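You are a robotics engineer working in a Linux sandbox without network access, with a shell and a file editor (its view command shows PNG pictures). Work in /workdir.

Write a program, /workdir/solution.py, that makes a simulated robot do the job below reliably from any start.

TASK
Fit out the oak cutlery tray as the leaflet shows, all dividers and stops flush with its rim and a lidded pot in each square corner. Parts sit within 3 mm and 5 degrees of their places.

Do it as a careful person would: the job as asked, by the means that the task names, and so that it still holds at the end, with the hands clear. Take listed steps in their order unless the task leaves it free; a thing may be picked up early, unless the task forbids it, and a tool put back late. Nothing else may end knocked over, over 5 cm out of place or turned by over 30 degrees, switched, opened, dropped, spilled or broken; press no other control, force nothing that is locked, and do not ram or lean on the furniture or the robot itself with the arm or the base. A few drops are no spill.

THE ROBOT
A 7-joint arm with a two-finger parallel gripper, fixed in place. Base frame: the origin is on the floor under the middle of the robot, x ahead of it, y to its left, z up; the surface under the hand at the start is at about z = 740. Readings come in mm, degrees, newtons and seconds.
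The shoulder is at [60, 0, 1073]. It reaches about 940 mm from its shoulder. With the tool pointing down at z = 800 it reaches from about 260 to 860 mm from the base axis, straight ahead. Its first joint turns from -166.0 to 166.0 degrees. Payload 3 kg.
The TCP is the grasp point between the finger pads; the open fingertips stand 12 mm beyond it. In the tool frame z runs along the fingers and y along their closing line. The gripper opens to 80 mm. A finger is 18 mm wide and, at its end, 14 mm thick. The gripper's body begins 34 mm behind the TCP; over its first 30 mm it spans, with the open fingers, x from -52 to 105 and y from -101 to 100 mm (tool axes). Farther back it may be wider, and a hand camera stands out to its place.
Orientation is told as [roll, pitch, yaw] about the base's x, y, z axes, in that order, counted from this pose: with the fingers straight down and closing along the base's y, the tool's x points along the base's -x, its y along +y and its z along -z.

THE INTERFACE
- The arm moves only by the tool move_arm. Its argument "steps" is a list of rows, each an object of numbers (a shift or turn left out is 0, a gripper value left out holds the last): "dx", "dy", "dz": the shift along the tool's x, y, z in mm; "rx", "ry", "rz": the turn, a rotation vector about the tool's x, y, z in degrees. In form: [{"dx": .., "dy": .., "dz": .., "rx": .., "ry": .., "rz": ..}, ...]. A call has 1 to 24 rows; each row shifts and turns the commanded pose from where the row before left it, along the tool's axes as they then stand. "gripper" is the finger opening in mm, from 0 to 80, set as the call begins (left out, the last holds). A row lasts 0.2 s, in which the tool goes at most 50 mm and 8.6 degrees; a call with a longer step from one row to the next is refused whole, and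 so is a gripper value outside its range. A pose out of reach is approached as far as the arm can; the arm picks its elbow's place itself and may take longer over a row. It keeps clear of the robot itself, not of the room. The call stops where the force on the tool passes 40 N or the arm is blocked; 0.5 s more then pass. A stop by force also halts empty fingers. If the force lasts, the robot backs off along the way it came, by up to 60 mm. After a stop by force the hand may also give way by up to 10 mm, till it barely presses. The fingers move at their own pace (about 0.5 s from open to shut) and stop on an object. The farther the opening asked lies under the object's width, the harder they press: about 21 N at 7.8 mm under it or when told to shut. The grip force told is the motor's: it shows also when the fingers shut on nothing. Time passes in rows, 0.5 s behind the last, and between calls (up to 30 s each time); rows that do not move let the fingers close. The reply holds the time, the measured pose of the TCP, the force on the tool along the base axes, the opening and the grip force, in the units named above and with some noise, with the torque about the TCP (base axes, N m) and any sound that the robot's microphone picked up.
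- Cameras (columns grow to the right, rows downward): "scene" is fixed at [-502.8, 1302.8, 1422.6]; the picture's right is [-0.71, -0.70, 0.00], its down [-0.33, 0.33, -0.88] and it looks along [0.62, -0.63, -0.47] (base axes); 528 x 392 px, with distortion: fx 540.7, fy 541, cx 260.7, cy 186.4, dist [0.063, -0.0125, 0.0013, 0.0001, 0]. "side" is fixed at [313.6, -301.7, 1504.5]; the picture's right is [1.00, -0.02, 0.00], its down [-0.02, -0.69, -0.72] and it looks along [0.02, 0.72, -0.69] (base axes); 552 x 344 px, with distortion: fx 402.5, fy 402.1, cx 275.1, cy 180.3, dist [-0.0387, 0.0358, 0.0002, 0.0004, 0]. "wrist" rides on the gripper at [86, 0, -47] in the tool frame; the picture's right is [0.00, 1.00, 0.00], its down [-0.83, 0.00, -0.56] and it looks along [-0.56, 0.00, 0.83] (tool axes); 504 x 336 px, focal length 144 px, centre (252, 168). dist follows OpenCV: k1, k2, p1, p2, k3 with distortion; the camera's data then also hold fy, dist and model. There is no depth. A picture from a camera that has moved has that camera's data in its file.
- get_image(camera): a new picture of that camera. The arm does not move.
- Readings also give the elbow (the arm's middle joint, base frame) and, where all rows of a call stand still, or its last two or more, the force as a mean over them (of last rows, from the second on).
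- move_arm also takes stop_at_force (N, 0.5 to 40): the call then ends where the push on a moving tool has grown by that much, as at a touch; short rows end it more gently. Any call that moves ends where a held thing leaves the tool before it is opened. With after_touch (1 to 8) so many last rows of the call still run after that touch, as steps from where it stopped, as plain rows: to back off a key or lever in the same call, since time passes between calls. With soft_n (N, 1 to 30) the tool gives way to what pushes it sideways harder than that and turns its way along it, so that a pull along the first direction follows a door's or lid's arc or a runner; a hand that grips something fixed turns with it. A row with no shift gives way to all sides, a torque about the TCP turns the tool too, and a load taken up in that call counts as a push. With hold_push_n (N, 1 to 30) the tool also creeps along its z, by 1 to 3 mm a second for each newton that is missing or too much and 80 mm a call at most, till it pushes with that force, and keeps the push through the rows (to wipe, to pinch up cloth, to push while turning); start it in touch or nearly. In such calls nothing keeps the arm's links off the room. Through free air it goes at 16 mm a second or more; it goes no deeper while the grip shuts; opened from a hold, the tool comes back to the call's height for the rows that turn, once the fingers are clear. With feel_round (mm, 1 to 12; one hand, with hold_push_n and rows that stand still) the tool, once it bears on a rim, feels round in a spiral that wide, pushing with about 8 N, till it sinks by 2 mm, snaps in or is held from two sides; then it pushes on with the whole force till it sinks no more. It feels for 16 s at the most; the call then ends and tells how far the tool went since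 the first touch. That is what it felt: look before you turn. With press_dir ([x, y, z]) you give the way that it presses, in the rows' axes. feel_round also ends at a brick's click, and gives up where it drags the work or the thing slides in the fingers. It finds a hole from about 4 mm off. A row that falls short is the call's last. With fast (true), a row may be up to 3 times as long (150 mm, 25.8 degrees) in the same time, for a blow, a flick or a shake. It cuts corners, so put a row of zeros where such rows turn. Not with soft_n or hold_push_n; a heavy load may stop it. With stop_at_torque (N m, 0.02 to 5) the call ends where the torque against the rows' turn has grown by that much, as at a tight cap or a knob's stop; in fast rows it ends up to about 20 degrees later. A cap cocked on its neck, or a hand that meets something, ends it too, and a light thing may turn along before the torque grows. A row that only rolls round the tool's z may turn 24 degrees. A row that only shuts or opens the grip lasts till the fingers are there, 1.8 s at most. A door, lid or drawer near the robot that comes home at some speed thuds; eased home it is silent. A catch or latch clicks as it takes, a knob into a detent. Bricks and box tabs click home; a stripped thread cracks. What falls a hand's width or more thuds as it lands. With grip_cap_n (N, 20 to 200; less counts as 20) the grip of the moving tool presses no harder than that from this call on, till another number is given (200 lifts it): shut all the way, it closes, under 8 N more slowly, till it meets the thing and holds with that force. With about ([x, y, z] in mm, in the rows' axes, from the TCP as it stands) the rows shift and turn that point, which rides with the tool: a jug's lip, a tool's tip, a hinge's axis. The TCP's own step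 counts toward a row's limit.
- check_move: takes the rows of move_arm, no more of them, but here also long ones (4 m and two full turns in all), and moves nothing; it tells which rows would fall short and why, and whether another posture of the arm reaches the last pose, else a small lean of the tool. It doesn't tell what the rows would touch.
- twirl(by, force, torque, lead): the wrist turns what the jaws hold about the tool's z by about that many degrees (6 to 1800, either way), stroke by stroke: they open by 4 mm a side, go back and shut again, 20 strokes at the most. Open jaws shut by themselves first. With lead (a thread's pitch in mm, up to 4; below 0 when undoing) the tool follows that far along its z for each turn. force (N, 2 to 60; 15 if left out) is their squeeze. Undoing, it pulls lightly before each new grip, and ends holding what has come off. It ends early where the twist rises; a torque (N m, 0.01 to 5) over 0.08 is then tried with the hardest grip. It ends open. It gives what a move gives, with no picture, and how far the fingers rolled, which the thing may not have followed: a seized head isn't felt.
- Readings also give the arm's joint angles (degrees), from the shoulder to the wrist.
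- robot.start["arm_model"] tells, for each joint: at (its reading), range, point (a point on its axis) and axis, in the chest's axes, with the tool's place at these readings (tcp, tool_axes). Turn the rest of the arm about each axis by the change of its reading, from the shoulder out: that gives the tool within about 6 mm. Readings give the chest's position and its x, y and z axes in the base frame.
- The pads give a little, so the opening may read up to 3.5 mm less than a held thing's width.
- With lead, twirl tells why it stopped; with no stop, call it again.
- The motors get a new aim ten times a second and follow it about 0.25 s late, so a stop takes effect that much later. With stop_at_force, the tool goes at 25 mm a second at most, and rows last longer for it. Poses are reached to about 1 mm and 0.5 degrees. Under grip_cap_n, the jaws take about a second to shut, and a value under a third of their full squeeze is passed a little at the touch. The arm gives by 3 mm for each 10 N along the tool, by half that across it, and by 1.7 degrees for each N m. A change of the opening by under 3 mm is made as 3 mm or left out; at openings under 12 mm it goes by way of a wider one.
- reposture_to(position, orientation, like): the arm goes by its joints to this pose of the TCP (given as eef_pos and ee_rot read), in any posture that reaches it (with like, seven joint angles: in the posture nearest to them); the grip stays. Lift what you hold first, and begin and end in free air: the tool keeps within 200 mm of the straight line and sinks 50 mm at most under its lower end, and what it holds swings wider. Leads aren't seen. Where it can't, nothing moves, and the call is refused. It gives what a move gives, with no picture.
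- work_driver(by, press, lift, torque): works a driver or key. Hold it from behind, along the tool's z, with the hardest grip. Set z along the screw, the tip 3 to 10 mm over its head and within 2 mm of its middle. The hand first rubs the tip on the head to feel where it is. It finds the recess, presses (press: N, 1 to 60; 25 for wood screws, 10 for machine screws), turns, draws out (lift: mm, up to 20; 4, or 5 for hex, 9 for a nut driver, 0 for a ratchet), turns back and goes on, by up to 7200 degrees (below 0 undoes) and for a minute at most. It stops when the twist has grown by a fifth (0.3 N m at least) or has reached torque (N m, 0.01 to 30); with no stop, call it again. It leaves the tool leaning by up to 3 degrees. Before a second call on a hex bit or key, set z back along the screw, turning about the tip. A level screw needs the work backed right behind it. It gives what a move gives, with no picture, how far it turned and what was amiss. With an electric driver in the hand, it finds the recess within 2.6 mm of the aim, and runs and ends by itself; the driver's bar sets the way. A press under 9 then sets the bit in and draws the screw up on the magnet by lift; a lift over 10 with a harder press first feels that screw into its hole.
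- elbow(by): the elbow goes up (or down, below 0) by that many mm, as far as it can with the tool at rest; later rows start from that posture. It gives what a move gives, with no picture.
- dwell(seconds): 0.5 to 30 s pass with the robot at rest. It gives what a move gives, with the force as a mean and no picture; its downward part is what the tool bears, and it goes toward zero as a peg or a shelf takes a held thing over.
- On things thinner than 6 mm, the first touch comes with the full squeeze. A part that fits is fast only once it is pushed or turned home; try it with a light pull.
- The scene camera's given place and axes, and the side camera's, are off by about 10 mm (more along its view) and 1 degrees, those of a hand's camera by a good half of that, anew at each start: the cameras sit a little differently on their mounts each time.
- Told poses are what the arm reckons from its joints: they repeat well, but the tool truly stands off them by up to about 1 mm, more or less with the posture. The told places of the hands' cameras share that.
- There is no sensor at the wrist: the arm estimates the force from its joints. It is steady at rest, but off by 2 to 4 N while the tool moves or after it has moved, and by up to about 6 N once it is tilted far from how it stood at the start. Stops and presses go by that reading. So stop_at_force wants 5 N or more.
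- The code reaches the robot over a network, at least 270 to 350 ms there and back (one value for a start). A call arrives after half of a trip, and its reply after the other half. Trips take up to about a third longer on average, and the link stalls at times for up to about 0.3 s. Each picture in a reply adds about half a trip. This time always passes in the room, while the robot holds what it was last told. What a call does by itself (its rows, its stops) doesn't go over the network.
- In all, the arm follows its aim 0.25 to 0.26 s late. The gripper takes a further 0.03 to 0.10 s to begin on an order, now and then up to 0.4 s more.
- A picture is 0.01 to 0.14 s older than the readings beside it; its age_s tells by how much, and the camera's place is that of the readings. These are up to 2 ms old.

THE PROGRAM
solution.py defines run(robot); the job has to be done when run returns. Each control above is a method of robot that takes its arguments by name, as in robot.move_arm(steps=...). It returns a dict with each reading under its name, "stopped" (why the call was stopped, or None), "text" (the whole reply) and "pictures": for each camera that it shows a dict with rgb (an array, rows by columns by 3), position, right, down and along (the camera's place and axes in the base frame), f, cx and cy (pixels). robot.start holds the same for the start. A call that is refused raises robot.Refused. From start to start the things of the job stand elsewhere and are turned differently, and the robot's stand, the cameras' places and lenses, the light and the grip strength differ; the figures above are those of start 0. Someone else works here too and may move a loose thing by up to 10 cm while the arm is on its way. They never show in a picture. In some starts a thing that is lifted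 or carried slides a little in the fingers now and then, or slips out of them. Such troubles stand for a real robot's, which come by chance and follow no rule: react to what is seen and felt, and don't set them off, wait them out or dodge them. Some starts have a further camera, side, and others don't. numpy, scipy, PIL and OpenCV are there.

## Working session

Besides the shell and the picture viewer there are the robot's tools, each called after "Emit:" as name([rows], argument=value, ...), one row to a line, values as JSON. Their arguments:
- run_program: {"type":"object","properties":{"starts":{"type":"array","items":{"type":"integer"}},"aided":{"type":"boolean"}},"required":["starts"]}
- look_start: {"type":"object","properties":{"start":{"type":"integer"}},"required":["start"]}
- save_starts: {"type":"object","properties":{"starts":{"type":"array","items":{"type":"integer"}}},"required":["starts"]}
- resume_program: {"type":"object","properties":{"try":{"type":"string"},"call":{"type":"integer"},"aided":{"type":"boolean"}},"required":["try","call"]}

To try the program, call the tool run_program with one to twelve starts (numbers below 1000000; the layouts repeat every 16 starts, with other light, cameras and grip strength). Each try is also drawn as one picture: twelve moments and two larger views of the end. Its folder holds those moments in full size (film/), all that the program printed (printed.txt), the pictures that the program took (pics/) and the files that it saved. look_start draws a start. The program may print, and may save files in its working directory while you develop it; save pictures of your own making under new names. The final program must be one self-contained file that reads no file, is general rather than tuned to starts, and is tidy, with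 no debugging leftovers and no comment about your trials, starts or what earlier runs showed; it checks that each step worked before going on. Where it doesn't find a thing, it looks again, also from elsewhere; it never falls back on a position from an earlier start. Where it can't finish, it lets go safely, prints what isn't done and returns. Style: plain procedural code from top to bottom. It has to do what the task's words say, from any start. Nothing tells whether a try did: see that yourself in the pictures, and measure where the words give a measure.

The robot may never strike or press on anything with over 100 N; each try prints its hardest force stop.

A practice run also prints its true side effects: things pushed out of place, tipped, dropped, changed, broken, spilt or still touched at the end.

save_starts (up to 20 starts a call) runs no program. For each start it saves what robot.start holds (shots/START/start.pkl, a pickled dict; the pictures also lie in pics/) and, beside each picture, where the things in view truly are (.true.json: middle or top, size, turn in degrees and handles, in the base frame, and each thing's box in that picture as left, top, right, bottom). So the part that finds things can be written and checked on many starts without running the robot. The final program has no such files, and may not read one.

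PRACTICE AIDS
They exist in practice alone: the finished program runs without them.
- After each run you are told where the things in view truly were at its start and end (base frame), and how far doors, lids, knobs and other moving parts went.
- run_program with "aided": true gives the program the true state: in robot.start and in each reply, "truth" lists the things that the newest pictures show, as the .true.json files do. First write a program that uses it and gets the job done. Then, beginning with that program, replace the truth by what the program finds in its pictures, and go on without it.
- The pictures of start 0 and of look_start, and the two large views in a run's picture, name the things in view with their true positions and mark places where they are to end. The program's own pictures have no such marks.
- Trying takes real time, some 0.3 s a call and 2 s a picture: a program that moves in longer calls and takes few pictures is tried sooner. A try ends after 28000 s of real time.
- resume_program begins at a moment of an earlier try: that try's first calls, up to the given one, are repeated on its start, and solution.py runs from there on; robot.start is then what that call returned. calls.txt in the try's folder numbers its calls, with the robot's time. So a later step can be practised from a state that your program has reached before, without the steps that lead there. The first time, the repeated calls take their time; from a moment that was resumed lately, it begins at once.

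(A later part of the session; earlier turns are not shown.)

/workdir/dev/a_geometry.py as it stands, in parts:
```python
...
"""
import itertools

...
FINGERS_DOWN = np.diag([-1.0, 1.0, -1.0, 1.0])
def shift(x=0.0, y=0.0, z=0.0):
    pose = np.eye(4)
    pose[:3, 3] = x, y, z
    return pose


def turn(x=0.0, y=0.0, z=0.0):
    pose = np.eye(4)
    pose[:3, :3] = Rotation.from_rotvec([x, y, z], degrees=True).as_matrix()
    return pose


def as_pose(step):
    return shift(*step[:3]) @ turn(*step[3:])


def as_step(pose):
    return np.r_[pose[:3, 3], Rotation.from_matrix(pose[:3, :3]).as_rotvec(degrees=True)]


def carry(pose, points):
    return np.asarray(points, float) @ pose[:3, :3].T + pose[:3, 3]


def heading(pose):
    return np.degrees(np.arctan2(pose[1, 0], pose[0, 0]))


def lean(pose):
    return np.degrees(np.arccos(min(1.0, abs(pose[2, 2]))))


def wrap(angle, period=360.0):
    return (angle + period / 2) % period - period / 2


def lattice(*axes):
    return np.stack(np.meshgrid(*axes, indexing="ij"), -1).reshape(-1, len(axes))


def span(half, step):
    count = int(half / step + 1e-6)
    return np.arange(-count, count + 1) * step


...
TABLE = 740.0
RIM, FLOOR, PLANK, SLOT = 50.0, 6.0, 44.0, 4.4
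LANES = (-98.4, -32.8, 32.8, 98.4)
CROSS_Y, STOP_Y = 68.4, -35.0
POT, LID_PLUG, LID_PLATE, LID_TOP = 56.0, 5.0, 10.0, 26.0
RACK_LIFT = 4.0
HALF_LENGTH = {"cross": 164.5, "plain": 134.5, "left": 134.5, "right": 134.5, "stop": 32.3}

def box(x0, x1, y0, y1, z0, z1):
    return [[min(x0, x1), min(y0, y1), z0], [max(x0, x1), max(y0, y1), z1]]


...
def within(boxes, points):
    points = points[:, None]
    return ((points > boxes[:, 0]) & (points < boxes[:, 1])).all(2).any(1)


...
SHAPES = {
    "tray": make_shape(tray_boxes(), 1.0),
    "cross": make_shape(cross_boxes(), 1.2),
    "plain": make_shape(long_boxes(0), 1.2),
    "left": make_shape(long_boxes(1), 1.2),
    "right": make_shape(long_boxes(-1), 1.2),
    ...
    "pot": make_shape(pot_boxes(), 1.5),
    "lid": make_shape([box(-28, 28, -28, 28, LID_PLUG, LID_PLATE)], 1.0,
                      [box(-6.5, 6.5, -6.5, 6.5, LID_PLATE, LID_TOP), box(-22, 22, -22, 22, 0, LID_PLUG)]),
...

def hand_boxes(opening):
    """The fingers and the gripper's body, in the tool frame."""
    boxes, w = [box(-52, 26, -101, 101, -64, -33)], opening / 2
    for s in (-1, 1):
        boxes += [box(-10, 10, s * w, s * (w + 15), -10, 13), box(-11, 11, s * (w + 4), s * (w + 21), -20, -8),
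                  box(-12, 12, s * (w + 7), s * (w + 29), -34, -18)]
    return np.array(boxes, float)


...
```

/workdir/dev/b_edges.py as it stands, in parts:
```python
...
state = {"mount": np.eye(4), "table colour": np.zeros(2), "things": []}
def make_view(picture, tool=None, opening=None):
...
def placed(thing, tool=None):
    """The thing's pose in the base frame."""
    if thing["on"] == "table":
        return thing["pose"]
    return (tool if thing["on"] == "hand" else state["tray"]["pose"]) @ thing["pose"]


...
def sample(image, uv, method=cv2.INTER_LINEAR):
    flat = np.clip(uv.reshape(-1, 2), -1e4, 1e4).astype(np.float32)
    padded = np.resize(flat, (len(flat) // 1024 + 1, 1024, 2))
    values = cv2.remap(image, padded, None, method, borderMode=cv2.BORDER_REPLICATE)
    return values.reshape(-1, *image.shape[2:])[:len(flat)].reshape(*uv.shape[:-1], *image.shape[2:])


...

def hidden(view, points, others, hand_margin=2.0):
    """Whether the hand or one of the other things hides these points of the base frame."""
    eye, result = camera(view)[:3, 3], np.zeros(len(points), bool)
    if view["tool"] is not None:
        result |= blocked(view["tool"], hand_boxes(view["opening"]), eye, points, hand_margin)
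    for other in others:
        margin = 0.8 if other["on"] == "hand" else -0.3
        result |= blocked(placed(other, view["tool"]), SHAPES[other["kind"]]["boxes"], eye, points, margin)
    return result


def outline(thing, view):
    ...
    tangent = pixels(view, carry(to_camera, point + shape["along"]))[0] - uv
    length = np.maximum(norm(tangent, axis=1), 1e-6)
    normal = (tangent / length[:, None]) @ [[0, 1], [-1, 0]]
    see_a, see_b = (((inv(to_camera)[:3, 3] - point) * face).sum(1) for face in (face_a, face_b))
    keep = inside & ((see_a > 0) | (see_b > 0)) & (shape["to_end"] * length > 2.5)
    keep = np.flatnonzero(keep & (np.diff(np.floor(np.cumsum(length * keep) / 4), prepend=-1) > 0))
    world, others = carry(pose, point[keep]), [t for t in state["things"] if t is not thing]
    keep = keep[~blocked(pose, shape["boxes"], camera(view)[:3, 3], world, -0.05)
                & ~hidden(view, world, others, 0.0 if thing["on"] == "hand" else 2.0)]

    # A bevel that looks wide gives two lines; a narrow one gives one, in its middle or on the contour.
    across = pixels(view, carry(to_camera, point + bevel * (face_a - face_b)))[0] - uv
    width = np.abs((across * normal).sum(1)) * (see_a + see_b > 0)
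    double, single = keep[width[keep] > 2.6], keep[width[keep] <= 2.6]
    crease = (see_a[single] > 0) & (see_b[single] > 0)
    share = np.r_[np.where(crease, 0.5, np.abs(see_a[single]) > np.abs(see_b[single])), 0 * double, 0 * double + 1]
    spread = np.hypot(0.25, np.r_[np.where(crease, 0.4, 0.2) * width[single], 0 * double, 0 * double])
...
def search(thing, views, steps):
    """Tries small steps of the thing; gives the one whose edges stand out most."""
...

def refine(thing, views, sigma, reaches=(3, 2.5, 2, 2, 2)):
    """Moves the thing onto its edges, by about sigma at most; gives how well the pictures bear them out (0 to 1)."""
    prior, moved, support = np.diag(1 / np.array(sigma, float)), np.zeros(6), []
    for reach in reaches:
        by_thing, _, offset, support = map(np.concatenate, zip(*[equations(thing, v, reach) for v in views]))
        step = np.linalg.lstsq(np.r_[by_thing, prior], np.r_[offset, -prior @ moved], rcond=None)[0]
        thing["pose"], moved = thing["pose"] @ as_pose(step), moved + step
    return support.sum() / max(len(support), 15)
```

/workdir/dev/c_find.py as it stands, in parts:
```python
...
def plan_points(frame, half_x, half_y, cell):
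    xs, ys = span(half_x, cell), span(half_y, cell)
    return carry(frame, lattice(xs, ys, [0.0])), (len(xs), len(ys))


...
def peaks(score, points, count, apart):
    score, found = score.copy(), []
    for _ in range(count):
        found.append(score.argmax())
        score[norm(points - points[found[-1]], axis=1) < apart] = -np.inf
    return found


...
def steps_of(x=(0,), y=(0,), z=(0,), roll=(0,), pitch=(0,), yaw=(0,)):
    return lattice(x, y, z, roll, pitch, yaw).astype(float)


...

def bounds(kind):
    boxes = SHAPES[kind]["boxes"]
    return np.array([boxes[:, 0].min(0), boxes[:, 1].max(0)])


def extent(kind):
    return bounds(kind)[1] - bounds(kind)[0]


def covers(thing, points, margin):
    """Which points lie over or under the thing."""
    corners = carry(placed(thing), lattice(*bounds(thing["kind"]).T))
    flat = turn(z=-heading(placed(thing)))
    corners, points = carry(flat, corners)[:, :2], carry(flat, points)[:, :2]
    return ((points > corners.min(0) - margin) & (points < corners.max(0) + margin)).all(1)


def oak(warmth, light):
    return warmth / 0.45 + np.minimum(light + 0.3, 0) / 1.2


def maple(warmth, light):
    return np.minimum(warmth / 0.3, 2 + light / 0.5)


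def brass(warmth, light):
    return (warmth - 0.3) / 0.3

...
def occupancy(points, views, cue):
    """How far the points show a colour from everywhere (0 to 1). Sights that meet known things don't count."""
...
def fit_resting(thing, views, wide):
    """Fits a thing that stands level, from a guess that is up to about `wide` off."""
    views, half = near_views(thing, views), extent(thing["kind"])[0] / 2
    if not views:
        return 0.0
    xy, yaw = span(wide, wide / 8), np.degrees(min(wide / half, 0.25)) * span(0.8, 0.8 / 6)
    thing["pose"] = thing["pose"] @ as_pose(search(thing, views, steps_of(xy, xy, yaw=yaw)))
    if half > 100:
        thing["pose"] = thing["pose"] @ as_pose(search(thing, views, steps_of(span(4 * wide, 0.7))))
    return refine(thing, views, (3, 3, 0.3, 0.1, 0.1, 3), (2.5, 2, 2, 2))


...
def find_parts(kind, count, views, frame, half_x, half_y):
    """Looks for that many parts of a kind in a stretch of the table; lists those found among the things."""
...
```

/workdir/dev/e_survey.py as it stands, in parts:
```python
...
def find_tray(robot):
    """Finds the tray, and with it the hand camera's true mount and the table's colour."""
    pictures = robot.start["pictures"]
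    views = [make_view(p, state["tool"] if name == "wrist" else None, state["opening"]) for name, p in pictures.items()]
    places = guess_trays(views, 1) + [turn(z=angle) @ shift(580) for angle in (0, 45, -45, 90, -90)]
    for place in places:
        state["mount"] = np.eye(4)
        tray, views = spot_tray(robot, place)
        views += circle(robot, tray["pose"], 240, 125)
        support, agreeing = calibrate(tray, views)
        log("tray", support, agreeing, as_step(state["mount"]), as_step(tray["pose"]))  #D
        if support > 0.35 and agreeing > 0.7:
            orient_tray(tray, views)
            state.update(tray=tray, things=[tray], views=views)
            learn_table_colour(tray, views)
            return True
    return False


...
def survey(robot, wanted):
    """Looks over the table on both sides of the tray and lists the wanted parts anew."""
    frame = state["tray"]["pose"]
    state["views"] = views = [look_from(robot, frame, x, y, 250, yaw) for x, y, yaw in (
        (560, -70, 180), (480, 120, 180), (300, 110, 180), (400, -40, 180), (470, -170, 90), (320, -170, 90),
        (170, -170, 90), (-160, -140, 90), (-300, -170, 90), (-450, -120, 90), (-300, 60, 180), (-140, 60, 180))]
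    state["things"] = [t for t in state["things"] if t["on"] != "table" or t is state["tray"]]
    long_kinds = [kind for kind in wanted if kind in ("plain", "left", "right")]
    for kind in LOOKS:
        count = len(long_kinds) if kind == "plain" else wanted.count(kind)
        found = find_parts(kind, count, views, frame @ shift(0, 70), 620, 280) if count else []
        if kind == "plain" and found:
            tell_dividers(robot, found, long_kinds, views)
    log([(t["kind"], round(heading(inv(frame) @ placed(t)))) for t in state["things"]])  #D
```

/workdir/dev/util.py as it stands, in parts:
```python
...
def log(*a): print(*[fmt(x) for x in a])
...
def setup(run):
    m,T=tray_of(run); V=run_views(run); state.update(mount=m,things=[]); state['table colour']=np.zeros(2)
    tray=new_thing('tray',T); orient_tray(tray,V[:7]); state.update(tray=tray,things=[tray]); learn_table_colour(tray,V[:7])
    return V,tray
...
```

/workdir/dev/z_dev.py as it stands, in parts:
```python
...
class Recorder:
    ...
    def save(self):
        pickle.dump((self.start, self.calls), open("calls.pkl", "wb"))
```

```bash
cd /workdir/dev; cp -r /workdir/dev /workdir/dev_v1; python3 - <<'E'
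s=open('a_geometry.py').read()
s=s.replace("POT, LID_PLUG, LID_PLATE, LID_TOP = 56.0, 5.0, 10.0, 26.0","POT, LID_PLUG, LID_PLATE, LID_TOP = 56.0, 7.0, 12.2, 26.5")
s=s.replace('''LID_PLUG, LID_PLATE)], 1.0,''','''LID_PLUG, LID_PLATE)], 1.4,''')
s=s.replace('''def heading(pose):
    return np.degrees(np.arctan2(pose[1, 0], pose[0, 0]))
''','''def heading(pose):
    """The turn about the vertical, judged by the y axis."""
    return np.degrees(np.arctan2(-pose[0, 1], pose[1, 1]))
''')
s=s.replace('''HALF_LENGTH = {''','''LONG = ("plain", "left", "right")
HALF_LENGTH = {''')
s=s[:s.index('def hand_boxes')]+'''def bounds(kind):
    boxes = SHAPES[kind]["boxes"]
    return np.array([boxes[:, 0].min(0), boxes[:, 1].max(0)])


def extent(kind):
    return bounds(kind)[1] - bounds(kind)[0]


def corners(block):
    return lattice(*np.array(block).T)


def hand_boxes(opening):
    """The gripper's body and the fingers, in the tool frame."""
    boxes, w = [box(-52, 26, -101, 101, -64, -33)], opening / 2
    for s in (-1, 1):
        boxes += [box(-9, 9, s * w, s * (w + 14), -10, 12), box(-11, 11, s * (w + 4), s * (w + 21), -20, -8),
                  box(-12, 12, s * (w + 7), s * (w + 29), -34, -18)]
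    return np.array(boxes, float)


def new_thing(kind, pose, on="table"):
    """The pose is in the frame of what the thing is on: "table" (the base frame), "tray" or "hand"."""
    return {"kind": kind, "pose": pose, "on": on, "lost": False, "failed grips": []}

'''
open('a_geometry.py','w').write(s)

s=open('b_edges.py').read()
s=s.replace('''def hidden(view, points, others, hand_margin=2.0):''','''def hidden(view, points, others, hand_margin):''')
s=s.replace('''0.0 if thing["on"] == "hand" else 2.0)]''','''1.0 if thing["on"] == "hand" else 3.0)]''')
s=s.replace('''def refine(thing, views, sigma, reaches=(3, 2.5, 2, 2, 2)):
    """Moves the thing onto its edges, by about sigma at most; gives how well the pictures bear them out (0 to 1)."""
    prior, moved, support = np.diag(1 / np.array(sigma, float)), np.zeros(6), []
''','''def parent_axes(thing):
    """Turns a small step along the thing's own axes into one along the axes of what it is on."""
    return np.kron(np.eye(2), thing["pose"][:3, :3])


def refine(thing, views, sigma, reaches=(2.5, 2, 2, 2)):
    """Moves the thing onto its edges; gives how well the pictures bear them out (0 to 1).

    sigma is how far it may be off, along and about the axes of what it is on.
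    """
    prior, moved, support = np.diag(1 / np.array(sigma, float)) @ parent_axes(thing), np.zeros(6), []
''')
open('b_edges.py','w').write(s)

s=open('c_find.py').read()
a=s.index('def bounds(kind)'); b=s.index('def covers')
s=s[:a]+s[b:]
s=s.replace('''    corners = carry(placed(thing), lattice(*bounds(thing["kind"]).T))
    flat = turn(z=-heading(placed(thing)))
    corners, points = carry(flat, corners)[:, :2], carry(flat, points)[:, :2]
    return ((points > corners.min(0) - margin) & (points < corners.max(0) + margin)).all(1)
''','''    flat = turn(z=-heading(placed(thing)))
    own, points = carry(flat @ placed(thing), corners(bounds(thing["kind"])))[:, :2], carry(flat, points)[:, :2]
    return ((points > own.min(0) - margin) & (points < own.max(0) + margin)).all(1)
''')
s=s.replace("(3, 3, 0.3, 0.1, 0.1, 3), (2.5, 2, 2, 2))","(3, 3, 0.3, 0.1, 0.1, 3))")
open('c_find.py','w').write(s)

s=open('e_survey.py').read()
s=s.replace('state.update(tray=tray, things=[tray], views=views)','state.update(tray=tray, site=tray["pose"], things=[tray])')
s=s.replace('''    frame = state["tray"]["pose"]
    state["views"]''','''    frame = state["site"]
    state["views"]''')
s=s.replace('if kind in ("plain", "left", "right")]','if kind in LONG]')
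open('e_survey.py','w').write(s)
E
cat > d_arm.py <<'E'

# ---------------------------------------------------------------- moving the arm

SHOULDER = np.array([60.0, 0.0, 1073.0])
CAMERA_AND_WRIST = np.array([box(26, 108, -40, 40, -90, -34), box(-60, 60, -60, 60, -270, -100)], float)


class Setback(Exception):
    """A step did not work out."""


def held():
    return [thing for thing in state["things"] if thing["on"] == "hand"]


def note(reply):
    """Keeps a reply's readings; tells whether the call ran to its end."""
    tool = shift(*reply["eef_pos"])
    tool[:3, :3] = Rotation.from_euler("xyz", reply["ee_rot"], degrees=True).as_matrix()
    state.update(tool=tool @ FINGERS_DOWN, opening=reply["gripper_width"])
    state["reply"] = reply  #D
    if reply["stopped"] or "aim" not in state:
        state["aim"] = state["tool"]
        log("stopped:", (reply["stopped"] or "")[:60], reply["ft_force"], reply["eef_pos"])  #D
    for part in held():
        if state["opening"] < part["width"] - 4:
            part.update(on="table", pose=placed(part, state["tool"]), lost=True)
            raise Setback("it slipped out of the fingers")
    return not reply["stopped"]


def move(robot, *poses, pace=45.0, **options):
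    """Takes the tool through the poses in straight lines, `pace` mm to a row; False if it was stopped."""
    waypoints = [state["aim"]]
    for pose in poses:
        start = waypoints[-1]
        change = as_step(inv(start) @ pose)
        count = int(max(norm(change[:3]), norm(change[3:]) * 5.5) / pace) + 1
        waypoints += [start @ as_pose(change * (i + 1) / count) for i in range(count)]
    for first in range(0, len(waypoints) - 1, 24):
        stretch = waypoints[first:first + 25]
        rows = [dict(zip(("dx", "dy", "dz", "rx", "ry", "rz"), as_step(inv(a) @ b).tolist()))
                for a, b in zip(stretch, stretch[1:])]
        state["aim"] = stretch[-1]
        if not note(robot.move_arm(steps=rows, **options)):
            return False
    return True


def set_fingers(robot, opening):
    note(robot.move_arm(steps=[{}, {}, {}], gripper=opening))


def rise(robot, height, pace=20.0, **options):
    return move(robot, shift(z=height) @ state["aim"], pace=pace, **options)


def look(robot):
    """A picture of the hand camera, with the arm at rest."""
    note(robot.dwell(seconds=0.5))
    view = make_view(robot.get_image(camera="wrist")["pictures"]["wrist"], opening=state["opening"])
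    view["tool"] = view["told"] @ state["camera to tool"]
    view["n"] = robot.count() - 1  #D
    return view


def bearing(pose):
    return np.degrees(np.arctan2(pose[1, 3] - SHOULDER[1], pose[0, 3] - SHOULDER[0]))


def distance(pose):
    return norm(pose[:2, 3] - SHOULDER[:2])


def twist(tool):
    """The hand's turn about the vertical; 0 with its camera toward the robot."""
    return wrap(heading(tool) - bearing(tool) - 45) + 45


def overreach(tool):
    """By how much the pose lies beyond the arm's easy reach."""
    wrist = tool[:3, 3] - 210 * tool[:3, 2] - SHOULDER
    return np.hypot(norm(wrist[:2]) - 88 * np.cos(np.radians(lean(tool))), wrist[2]) - 704


def strain(tool):
    """How awkward the pose is for the arm; infinite where it doesn't reach or the wrist is at a limit."""
    outward, sideways, upward = turn(z=-bearing(tool))[:3, :3] @ tool[:3, 2]
    bent_back = outward - 0.8 * abs(sideways) - distance(tool) / 1100
    if overreach(tool) > 0 or not -105 <= twist(tool) <= 195 or bent_back > 0 or upward > 0.1:
        return np.inf
    return abs(twist(tool) - 30) / 100 + max(0.0, overreach(tool) + 40) / 10 + max(0.0, bent_back + 0.3) * 10


def within_reach(tool):
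    """The pose, drawn toward the robot or pushed away from it as far as the arm needs."""
    push = max(0.0, 310 - distance(tool)) - 1.1 * max(0.0, overreach(tool))
    return shift(*turn(z=bearing(tool))[:3, 0] * push) @ tool


def top(thing):
    return carry(placed(thing), corners(bounds(thing["kind"])))[:, 2].max()


def outermost(tool):
    """The corners of the hand and of what it holds, with the tool at this pose."""
    points = [corners(block) for block in (*hand_boxes(state["opening"]), *CAMERA_AND_WRIST)]
    points += [carry(part["pose"], corners(bounds(part["kind"]))) for part in held()]
    return carry(tool, np.concatenate(points))


def travel(robot, target, **options):
    """Goes to the pose above all known things and in front of the leaflet; with a load, low and gently."""
    start = state["aim"]
    level = max([TABLE + POT] + [top(t) for t in state["things"] if t["on"] != "hand"]) + (18 if held() else 70)

    def raised(tool):
        return within_reach(shift(z=max(0.0, level - outermost(tool)[:, 2].min())) @ tool)

    def in_front(tool):
        _, behind, height = carry(inv(state["site"]), outermost(tool)).T
        return shift(*state["site"][:3, 1] * min(0.0, (150 + height / 2 - behind).min())) @ tool

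    ends = [np.r_[pose[:3, 3], twist(pose), as_step(turn(z=-heading(pose)) @ pose @ FINGERS_DOWN)[3:]]
            for pose in (start, target)]
    count, path = int(np.abs((ends[1] - ends[0]) / [80, 80, 80, 14, 14, 14, 14]).max()) + 1, []
    for values in np.linspace(*ends, count + 1):
        place = shift(*values[:3])
        path.append(raised(place @ turn(z=bearing(place) + values[3]) @ turn(*values[4:]) @ FINGERS_DOWN))
    if "site" in state and count > 1:
        path = path[:1] + [within_reach(in_front(pose)) for pose in path] + path[-1:]
    if not move(robot, *path, target, pace=20 if held() else 45, **options):
        raise Setback("the arm was stopped on its way")


def look_from(robot, frame, x, y, height, yaw):
    """A picture with the camera over that place of the frame, looking down and toward `yaw`."""
    travel(robot, within_reach(frame @ shift(x, y, height) @ turn(z=yaw) @ FINGERS_DOWN @ shift(-86, 0, 47)))
    return look(robot)


def settle(robot, target, points, tolerance):
    """Brings points that ride with the tool to where the target pose puts them, as seen from above.

    The arm stops a little differently each time, so it comes in anew until it stands well.
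    """
    level = turn(z=-heading(target))
    for attempt in range(25):
        move(robot, target, target, target)
        error = carry(level @ state["tool"], points) - carry(level @ target, points)
        if (np.abs(error[:, :2]) <= np.array(tolerance) * (1 + attempt / 15)).all():
            break
        state["aim"] = state["aim"] @ as_pose(as_step(inv(target) @ state["tool"]) / (attempt + 2))
        move(robot, shift(z=2) @ target @ shift(2, 2) @ turn(z=1))
    log("settle", attempt, np.abs(error).max(0))  #D
E
git -C /workdir status 2>/dev/null | head -1; rm f_task.py
cat > g_plan.py <<'E'

# ---------------------------------------------------------------- choosing grips

KNOB = 13.0
CELL, PLAN_HALF = 2.0, 1200.0


def relief(without):
    """A plan of the heights of all known things but one, each grown a little."""
    heights = np.full((int(2 * PLAN_HALF / CELL),) * 2, TABLE, np.float32)
    blocks = [carry(placed(thing), corners(block)) for thing in state["things"] if thing is not without
              for block in SHAPES[thing["kind"]]["boxes"]]
    for points in sorted(blocks, key=lambda points: points[:, 2].max()):
        cells = np.rint((points[:, :2] + PLAN_HALF) / CELL).astype(np.int32)
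        cv2.fillConvexPoly(heights, cv2.convexHull(cells), points[:, 2].max())
    return cv2.dilate(heights, np.ones((3, 3)))


def clearance(heights, points):
    """How high each point stands over the plan."""
    return points[:, 2] - sample(heights, (points[:, :2] + PLAN_HALF) / CELL, cv2.INTER_NEAREST)


@functools.lru_cache(None)
def hand_points(width):
    """Points on the hand, opened for a thing of that width."""
    points = []
    for low, high in (*hand_boxes(width + 14), *CAMERA_AND_WRIST):
        grid = lattice(*[np.linspace(a, b, int((b - a) / (10 if b - a < 210 else 30)) + 2) for a, b in zip(low, high)])
        points.append(grid[((grid == low) | (grid == high)).any(1)])
    return np.concatenate(points)


def new_grip(point, approach, closing, width, cost, final):
    """A way to hold a part, with the fingertips at that point of its frame.

    A final grip is one with which the part can be fitted in.
    """
    pose = shift(*point - 12 * approach)
    pose[:3, :3] = np.c_[np.cross(closing, approach), closing, approach]
    return {"pose": pose, "width": width, "cost": cost, "final": final}


def side_grips(kind):
    """Grips on two opposite faces, from all round and at several depths and places."""
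    low, high = SHAPES[kind]["boxes"][0] if kind == "lid" else bounds(kind)
    best, others = 0.0, ()
    if kind in LONG:
        # Held there, the camera just sees the near end of the divider.
        best = (inv(state["camera to tool"]) @ state["mount"])[0, 3] - 18 - HALF_LENGTH[kind]
        others = (-100, -30, 5, 35, 101)
    elif kind == "cross":
        others = (-131, -66, 66, 131)
    axes = [axis for axis in range(3) if high[axis] - low[axis] < 66 and (axis < 2 or kind in HALF_LENGTH)]
    depths = (24, 13, 6.5) if kind in HALF_LENGTH else (16, 9, 6)
    for axis, sign, angle, along, depth in itertools.product(axes, (1, -1), range(0, 360, 15), (best, *others), depths):
        closing = np.eye(3)[axis] * sign
        approach = turn(*closing * angle)[:3, :3] @ ([0, 1, 0] if axis == 2 else [0, 0, -1])
        anchor = (low + high) / 2 + [along, 0, 0]
        entry = np.min(np.where(approach > 0, anchor - low, high - anchor) / np.maximum(np.abs(approach), 1e-9))
        final = angle == 0 and kind != "lid" and (axis == 1 or kind == "pot") and (sign > 0 or kind not in LONG)
        cost = (depths[0] - depth) / 3 + abs(along - best * final) / 15 + (5 if along != best and final else 0)
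        yield new_grip(anchor + (depth - entry) * approach, approach, closing, high[axis] - low[axis], cost, final)


def knob_grips():
    for yaw, pitch in itertools.product(range(0, 360, 15), (-45, -30, -15, 0, 15, 30, 45)):
        _, closing, approach = (turn(z=yaw) @ FINGERS_DOWN @ turn(y=pitch))[:3, :3].T
        point = np.array([0, 0, LID_PLATE + 1.3 + 9 * abs(np.sin(np.radians(pitch)))]) + 5 * approach * [1, 1, 0]
        yield new_grip(point, approach, closing, KNOB, -3.0, pitch == 0)


@functools.lru_cache(None)
def grips(kind):
    """All grips in which only the finger pads meet the part."""
    found = [*side_grips(kind), *(knob_grips() if kind == "lid" else ())]
    return [grip for grip in found
            if not within(SHAPES[kind]["boxes"], carry(grip["pose"], hand_points(grip["width"]))).any()]


def grip_cost(grip, pose, heights):
    """The cost of that grip on a part at that pose; infinite where the hand can't get there."""
    tool = pose @ grip["pose"]
    back = tool @ shift(z=-50)
    cost = grip["cost"] + lean(tool) / 15 + max(strain(tool), strain(back))
    if cost == np.inf:
        return cost
    points = hand_points(grip["width"])
    room = min(clearance(heights, carry(at, points)).min() for at in (tool, tool @ shift(z=-20), back))
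    return cost + max(0.0, 5 - room) if room > 1 else np.inf


def crowding(tool):
    """How much that isn't listed, such as the leaflet, seems to stand where the hand's body would be."""
    body = carry(tool, lattice(np.linspace(-67, 120, 9), np.linspace(-116, 116, 11), [-28]))
    behind = carry(inv(state["site"]), body)[:, 1] > 180
    return occupancy(body[behind], state["views"], not_table).sum() / 3 if behind.any() else 0.0


def stances(kind):
    """The ways in which a part may be set down on the table, each with a cost for what is then left to do."""
    on_end = [(20, turn(y=angle)) for angle in (90, -90)]
    on_side = [(40, turn(x=angle)) for angle in (90, -90)]
    tilts = {"pot": (15,), "lid": (25, 40, 55, 70)}.get(kind, ())
    tipping = [(tilt / 3, turn(z=yaw) @ turn(y=tilt) @ turn(z=-yaw)) for tilt in tilts for yaw in (0, 90, 180, 270)]
    options = {"pot": tipping + [(40, pose) for _, pose in on_end] + on_side, "lid": tipping, "stop": on_end + on_side}
    options = [(0, np.eye(4))] + options[kind] if kind in options else on_end
    points = np.concatenate([corners(block) for block in SHAPES[kind]["boxes"]])
    middle = bounds(kind).mean(0)
    return [(cost, shift(*-carry(pose, middle)[:2], -carry(pose, points)[:, 2].min()) @ pose) for cost, pose in options]


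def free_spots(heights):
    """Places on the table with room around them, each with a cost."""
    points, size = plan_points(state["site"], 620, 170, 10)
    free = occupancy(points, state["views"], lambda warmth, light: 1 + 0 * warmth) > 0.9
    free &= (occupancy(points, state["views"], not_table) < 0.4) & (clearance(heights, points) > -1)
    room = 10 * cv2.distanceTransform(np.pad(free.reshape(size), 1).astype(np.uint8), cv2.DIST_L2, 5)[1:-1, 1:-1].ravel()
    cost = np.maximum(0, 80 - room) / 8 + np.abs(norm(points[:, :2] - SHOULDER[:2], axis=1) - 540) / 60
    return [(cost[i], shift(*points[i])) for i in peaks(np.where(room >= 45, -cost, -np.inf), points, 10, 50) if room[i] >= 45]


def plan(part):
    """Chooses a grip; if the part can't be fitted in with any, also a pose to set it down in first."""
    kind, pose, heights = part["kind"], placed(part), relief(part)
    options = [(grip_cost(grip, pose, heights) + 8 * sum(grip is g for g in part["failed grips"]), grip)
               for grip in grips(kind)]
    options = sorted((option for option in options if option[0] < np.inf), key=lambda option: option[0])
    finals = [(cost + crowding(pose @ grip["pose"]), grip) for cost, grip in options if grip["final"]]
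    log("plan", kind, len(options), [round(c) for c, _ in finals[:8]])  #D
    if finals:
        return min(finals, key=lambda option: option[0])[1], None

    pairs = [(cost + left + lean(stance @ grip["pose"]) / 15, grip, stance)
             for cost, grip in options for left, stance in stances(kind)
             if carry(stance @ grip["pose"], hand_points(grip["width"]))[:, 2].min() > 1]
    spots, best = free_spots(heights), (np.inf, None, None)
    for cost, grip, stance in sorted(pairs, key=lambda pair: pair[0])[:40]:
        cost += crowding(pose @ grip["pose"])
        for (spot_cost, spot), yaw in itertools.product(spots, range(0, 360, 15)):
            if cost + spot_cost + grip["cost"] >= best[0]:
                continue
            rest = spot @ turn(z=bearing(spot) + yaw) @ stance
            total = cost + spot_cost + grip_cost(grip, rest, heights)
            if total < best[0] and extent(kind)[0] > 100:
                total += min(grip_cost(g, rest, heights) for g in grips(kind) if g["final"])
            if total < best[0]:
                best = total, grip, rest
    log("   detour", len(pairs), len(spots), best[0], *([] if best[1] is None else [as_step(best[1]["pose"]), best[1]["width"], as_step(best[2]), lean(pose @ best[1]["pose"]), twist(pose @ best[1]["pose"]), lean(best[2] @ best[1]["pose"]), twist(best[2] @ best[1]["pose"])]))  #D
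    if best[1] is None:
        raise Setback("the hand can't get at it")
    return best[1:]
E
cat > h_task.py <<'E'

# ---------------------------------------------------------------- picking up and setting down


def pick(robot, part, grip):
    """Takes the part where it lies, after a last look at it."""
    part.update(on="table", pose=placed(part))
    travel(robot, part["pose"] @ grip["pose"] @ shift(z=-50), gripper=grip["width"] + 14)
    view, before = look(robot), part["pose"]
    steps = steps_of(span(3, 0.5), span(3, 0.5), yaw=span(1, 0.5)) @ parent_axes(part)
    part["pose"] = part["pose"] @ as_pose(search(part, [view], steps))
    support = refine(part, [view], (3, 3, 0.3, 0.1, 0.1, 3))
    log("pre-grasp", part["kind"], view["n"], support, as_step(inv(before) @ part["pose"]))  #D
    if support < 0.38:
        part["lost"] = True
        raise Setback("it is no longer where it was")

    tool = part["pose"] @ grip["pose"]
    move(robot, tool @ shift(z=-34))
    move(robot, tool, stop_at_force=8)
    if np.abs(as_step(inv(tool) @ state["tool"])).max() < 4:
        set_fingers(robot, 0)
    x, _, z, _, pitch, _ = as_step(inv(tool) @ state["tool"])
    log("gripped", state["opening"], as_step(inv(tool) @ state["tool"]))  #D
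    if abs(state["opening"] - grip["width"] + 0.5) > 2.5:
        part.update(lost=True, **{"failed grips": part["failed grips"] + [grip]})
        let_go(robot, grip["width"])
        raise Setback("the fingers did not get hold of it")
    part.update(on="hand", origin=part["pose"], width=grip["width"], pose=inv(grip["pose"] @ as_pose([x, 0, z, 0, pitch, 0])))
    rise(robot, 50)


def let_go(robot, width):
    set_fingers(robot, width + 12)
    move(robot, state["aim"] @ shift(z=-50), pace=15)


def fit_held(part, views, lengthwise=1.0):
    """Fits the part in the hand. It is taken to have slid or pivoted far only where the pictures clearly say so."""
    start, fits = part["pose"], []
    for widths, favour in (((0.7,), 0.04), ((10, 2), 0.0)):
        part["pose"] = start
        for wide in widths:
            pads, reach = inv(part["pose"]), span(wide, wide / 10)
            pivots = [as_step(pads @ turn(y=pitch) @ part["pose"]) for pitch in span(wide, wide / 14)]
            slides = steps_of(np.unique(reach * lengthwise), span(0.8 * lengthwise, 0.4), reach) @ parent_axes(part)
            part["pose"] = part["pose"] @ as_pose(search(part, views, (np.array(pivots)[:, None] + slides).reshape(-1, 6)))
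        sigma = (0.1 + lengthwise, 1, 2, 0.3, 1, 2 if part["width"] == KNOB else 0.3)
        fits.append((refine(part, views, sigma, (2, 1.5, 1.5, 1.5)) + favour, part["pose"]))
    log("   fits", [(s, as_step(inv(start) @ p)[[0, 2, 4]]) for s, p in fits])  #D
    support, part["pose"] = max(fits, key=lambda fit: fit[0])
    return support


def hover(robot, part, pose):
    """Pictures of the held part against three backgrounds, ending a little above the pose."""
    tool, views = pose @ inv(part["pose"]), []
    travel(robot, shift(z=26) @ tool @ shift(12 if lean(tool) > 20 else 28))
    for target in (state["aim"], shift(z=21) @ tool @ shift(8, 12), shift(z=16) @ tool):
        if views:
            move(robot, target, pace=20)
        views.append(look(robot))
    return views


def set_down(robot, part, rest):
    """Sets the held part down in that pose."""
    fit_held(part, hover(robot, part, shift(z=10) @ rest))
    tool = rest @ inv(part["pose"])
    move(robot, shift(z=12) @ tool, pace=10)
    move(robot, tool, pace=3, stop_at_force=8)
    part.update(on="table", pose=placed(part, state["tool"]))
    log("set down", as_step(inv(rest) @ part["pose"]), state["reply"]["ft_force"])  #D
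    part["lost"] = np.abs(part["pose"][2, :3]).max() < 0.995 or np.abs(as_step(inv(rest) @ part["pose"])).max() > 4
    let_go(robot, part["width"])


# ---------------------------------------------------------------- fitting in

SYMMETRY = {"cross": (0, 180), "stop": (0, 180), "pot": (0, 90, 180, 270), "lid": (0, 90, 180, 270)}


def track_tray(views):
    tray = state["tray"]
    tray["pose"] = shift(*tray["pose"][:2, 3], TABLE) @ turn(z=heading(tray["pose"]))
    steps = steps_of(span(4, 0.5), span(4, 0.5), span(1, 0.5), yaw=span(1.5, 0.25))
    before = tray["pose"]  #D
    tray["pose"] = tray["pose"] @ as_pose(search(tray, views, steps))
    support = refine(tray, views, (3, 3, 1, 0.2, 0.2, 1))
    log("   tray", support, as_step(inv(before) @ tray["pose"]))  #D
    if support < 0.38:
        tray["lost"] = True
        raise Setback("the tray is no longer where it was")


def foot(part):
    """The corners of the part's underside, in its own frame."""
    return corners(bounds(part["kind"]))[::2]


def insert(robot, part, host, seat):
    """Lowers the held part into its seat, a pose in the frame of the tray or of a pot."""
    kind = part["kind"]
    depth = LID_PLUG if kind == "lid" else RIM - FLOOR

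    def tool_at(height, turned=0):
        return placed(host) @ seat @ shift(z=height) @ turn(z=turned) @ inv(part["pose"])

    seat = seat @ turn(z=min(SYMMETRY.get(kind, (0,)), key=lambda angle: strain(within_reach(tool_at(0, angle)))))
    for x, y, force in ((0, 0, 8), (0, 0, 8), (0.5, 0, 12), (-0.5, 0, 12), (0, 0.4, 20), (0, -0.4, 20)):
        views = hover(robot, part, placed(host) @ seat @ shift(z=depth))
        track_tray(views)
        if host is not state["tray"]:
            before = host["pose"]  #D
            refine(host, views, (0.6, 0.6, 0.2, 0.1, 0.1, 0.6), (1.5, 1.5, 1.5))
            log("   pot", as_step(inv(before) @ host["pose"]))  #D
        before = part["pose"]  #D
        support = fit_held(part, views)
        log("hover", kind, views[-1]["n"], support, as_step(inv(before) @ part["pose"]))  #D
        if support < 0.35:
            raise Setback("it can't be made out in the fingers")
        settle(robot, tool_at(depth + 4) @ shift(x, y), carry(part["pose"], foot(part)), (0.3, 0.25))

        # The fingers that hold a pot stay above the rim; a lid is pressed home.
        fingers = (inv(placed(host)) @ tool_at(0) @ shift(z=12))[2, 3]
        end = {"pot": max(0.0, RIM + 2 - fingers), "lid": -1.0}.get(kind, 1.0)
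        for height in (end,) if kind == "lid" else (depth - 8, end):
            rise(robot, (tool_at(height) - state["aim"])[2, 3], pace=3, stop_at_force=force)
            view = look(robot)
            support = fit_held(part, [view], 0.0)
            heights = carry(inv(placed(host) @ seat) @ placed(part, state["tool"]), foot(part))[:, 2]
            log("down", view["n"], support, state["reply"]["ft_force"], height, heights)  #D
            if heights.max() > height + 4.5:
                break
        else:
            part.update(on="tray", pose=inv(state["tray"]["pose"]) @ placed(host) @ seat)
            return let_go(robot, part["width"])
        rise(robot, depth + 20 - heights.min(), pace=10)
    raise Setback("it does not go in")


def is_seated(part, views):
    """Whether the pictures show the part right down in the seat that it was put into."""
    seat = part["pose"]
    half_x, half_y, _ = extent(part["kind"]) / 2
    tilts = np.degrees(span(6, 1))
    steps = steps_of(z=np.arange(-1, 12, 0.5), roll=tilts / half_y if half_y > 20 else (0,), pitch=tilts / half_x)
    part["pose"] = seat @ as_pose(search(part, views, steps))
    support = refine(part, views, (0.5, 0.5, 1, 0.5, 0.5, 0.5), (1.5, 1.5, 1.5))
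    off = carry(inv(seat) @ part["pose"], foot(part)) - foot(part)
    log("seated", part["kind"], views[-1]["n"], support, off[:, 2], np.abs(off[:, :2]).max())  #D
    return support > 0.35 and off[:, 2].max() < 2.2


def inspect(robot, part):
    """Looks at a part that was put in, from two sides."""
    middle = placed(part)[:2, 3]
    views = [look_from(robot, shift(*middle, TABLE) @ turn(z=heading(state["tray"]["pose"]) + yaw), -90, 0, 190, 0)
             for yaw in (35, 145)]
    track_tray(views)
    return is_seated(part, views)


# ---------------------------------------------------------------- the job

JOBS = [("cross", shift(0, CROSS_Y, FLOOR))]
JOBS += [(kind, shift(LANES[lane], 0, FLOOR) @ turn(z=90)) for kind, lane in (("plain", 1), ("plain", 2), ("left", 0), ("right", 3))]
JOBS += [("stop", shift(side * 132.2, STOP_Y, FLOOR)) for side in (-1, 1)]
JOBS += [("pot", shift(side * 131.2, 101.2, FLOOR)) for side in (-1, 1)]
JOBS += [("lid", shift(z=POT - LID_PLUG))] * 2


def fit_part(robot, part, host, seat):
    """Gets the part into its seat, starting afresh after each setback; tells whether it is there."""
    for _ in range(10):
        try:
            if held():
                set_down(robot, part, part["origin"])
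                state["tray"]["lost"] = True
            if state["tray"]["lost"]:
                find_tray_again(robot)
            if part["lost"]:
                find_again(robot, part)
            grip, rest = plan(part)
            pick(robot, part, grip)
            if rest is not None:
                set_down(robot, part, rest)
                continue
            insert(robot, part, host, seat)
            if inspect(robot, part):
                return True
            part["lost"] = True
        except (Setback, robot.Refused) as setback:
            print(f"{part['kind']}: {setback}")
            log("SETBACK", part["kind"], setback)  #D
    return False


def work(robot):
    note(robot.start)
    state["camera to tool"] = inv(make_view(robot.start["pictures"]["wrist"])["told"]) @ state["tool"]
    find_tray(robot)
    survey(robot, [kind for kind, _ in JOBS])
    pots = []
    for kind, seat in JOBS:
        loose = [t for t in state["things"] if t["kind"] == kind and t["on"] == "table"]
        part = min(loose, key=lambda t: norm((t["pose"] - state["site"])[:2, 3]))
        if not fit_part(robot, part, pots.pop(0) if kind == "lid" else state["tray"], seat):
            return
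        if kind == "pot":
            pots.append(part)
    log("ALL DONE")  #D


def run(robot):
    robot = Recorder(robot)  #D
    try:
        (globals().get("dev_work") or work)(robot)
    finally:
        robot.save()  #D
E
sed -i 's/^import itertools/import functools\nimport itertools/' a_geometry.py
cat > f_again.py <<'E'

# ---------------------------------------------------------------- finding things again


def find_tray_again(robot):
    raise NotImplementedError


def find_again(robot, part):
    raise NotImplementedError
E
cat > t.py <<'E'
from util import *
import time
for run in ('012_start1','012_start3','011_start10'):
    V,tray=setup(run); state['site']=tray['pose']; state['views']=V[7:19]
    for kind,c in (('cross',1),('plain',4),('pot',2),('stop',2),('lid',2)): find_parts(kind,c,V[7:19],tray['pose']@shift(0,70),620,280)
    for p in state['things'][1:]:
        t=time.time(); g,rest=plan(p); print('   ->',len(grips(p['kind'])),as_step(g['pose']@FINGERS_DOWN),round(twist(p['pose']@g['pose'])),round(time.time()-t,1))
E
python3 t.py 2>&1 | grep -v '\[\['
```

```text
plan cross 68 [0 4 6 10 10 12 13 13]
   -> 1064 [ 0.  0. 32.  0.  0.  0.] 16 1.3
plan plain 149 [1 4 6 8 8 10 12 12]
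   -> 1266 [-64.06   0.    32.     0.     0.     0.  ] -28 1.0
plan plain 118 [1 4 6 8 8 10 12 12]
   -> 1266 [-64.06   0.    32.     0.     0.     0.  ] -32 0.2
plan plain 122 [1 4 7 8 8 10 12 12]
   -> 1266 [-64.06   0.    32.     0.     0.     0.  ] -36 0.2
plan plain 118 [1 4 7 8 8 10 12 12]
   -> 1266 [-64.06   0.    32.     0.     0.     0.  ] -39 0.2
plan pot 45 [0 0 2 3 3 4 4 4]
   -> 288 [ 0.  0. 52.  0.  0.  0.] -16 0.3
plan pot 7 []
   detour 35 10 12.32 [-14.17 0.00 52.54 173.87 -0.00 46.59] 56.00 [594.22 -260.08 740.00 -0.00 -0.00 -115.96] 29.74 148.84 30.00 88.63
   -> 288 [ -14.17    0.     52.54   46.59   -0.   -173.87] 149 0.5
plan stop 24 [1 1 5 5 7 7]
   -> 428 [  0.   0.  32.   0.   0. 180.] 118 0.1
plan stop 32 [1 1 5 5 7 7]
   -> 428 [ 0.  0. 32.  0.  0.  0.] -53 0.1
plan lid 33 [1 1 1 1 2 1 1 2]
   -> 456 [ 0.   0.  25.5  0.   0.  45. ] 36 0.4
plan lid 87 [-3 -3 -3 -3 -3 -3 -2 -2]
   -> 456 [ 0.   0.  25.5  0.   0.  30. ] 37 0.1
plan cross 110 [0 2 4 5 6 7 10 10]
   -> 1064 [ 0.  0. 32.  0.  0.  0.] 3 0.2
plan plain 74 [1 4 7 8 10 12 13 14]
   -> 1266 [-64.06   0.    32.     0.     0.     0.  ] -44 0.2
plan plain 88 [1 4 7 8 8 12 12 12]
   -> 1266 [-64.06   0.    32.     0.     0.     0.  ] -41 0.2
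plan plain 58 [3 7 8 9 12 14]
   -> 1266 [-64.06   0.    32.     0.     0.     0.  ] -46 0.1
plan plain 100 [1 4 7 8 8 10 12 12]
   -> 1266 [-64.06   0.    32.     0.     0.     0.  ] -38 0.2
plan pot 23 [1 3 4 4 6 6 5 7]
   -> 288 [ 0.  0. 52.  0.  0. 90.] 35 0.1
plan pot 55 [0 0 1 1 3 3 4 4]
   -> 288 [ 0.  0. 52.  0.  0.  0.] -14 0.0
plan stop 39 [1 1 5 5 7 7]
   -> 428 [  0.   0.  32.   0.   0. 180.] 113 0.1
plan stop 30 [1 1 4 5 7 7]
   -> 428 [  0.   0.  32.   0.   0. 180.] 103 0.1
plan lid 81 [-3 -3 -2 -2 -2 -2 -2 -1]
   -> 456 [ 0.   0.  25.5  0.   0.  90. ] 52 0.1
plan lid 21 [-2 -2 -1 -1 -1 0 0 0]
   -> 456 [  0.    0.   25.5   0.    0.  -15. ] -73 0.1
plan cross 116 [0 2 4 5 6 7 10 10]
   -> 1064 [ 0.  0. 32.  0.  0.  0.] 9 0.3
plan plain 135 [1 4 7 8 8 10 12 12]
   -> 1266 [-64.06   0.    32.     0.     0.     0.  ] -52 0.2
plan plain 126 [1 4 7 8 8 10 12 12]
   -> 1266 [-64.06   0.    32.     0.     0.     0.  ] -49 0.2
plan plain 173 [1 4 7 8 8 10 12 12]
   -> 1266 [-64.06   0.    32.     0.     0.     0.  ] -45 0.2
plan plain 118 [1 5 7 8 8 10 12 12]
   -> 1266 [-64.06   0.    32.     0.     0.     0.  ] -55 0.2
plan pot 64 [0 1 1 2 3 3 3 4]
   -> 288 [ 0.  0. 52.  0.  0. 90.] 44 0.1
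plan pot 45 [1 2 3 3 4 6 4 5]
   -> 288 [ 0.  0. 52.  0.  0. 90.] 58 0.1
plan stop 28 [1 1 5 5 7 7]
   -> 428 [  0.   0.  32.   0.   0. 180.] 116 0.1
plan stop 26 [1 1 5 5 7 7]
   -> 428 [ 0.  0. 32.  0.  0.  0.] -51 0.1
plan lid 69 [-2 -2 -2 -1 -1 -1 -1 0]
   -> 456 [ 0.   0.  25.5  0.   0.  75. ] 77 0.2
plan lid 39 [-3 -3 -3 -3 -3 -3 -3 -2]
   -> 456 [ 0.   0.  25.5  0.   0.  30. ] 34 0.1
```

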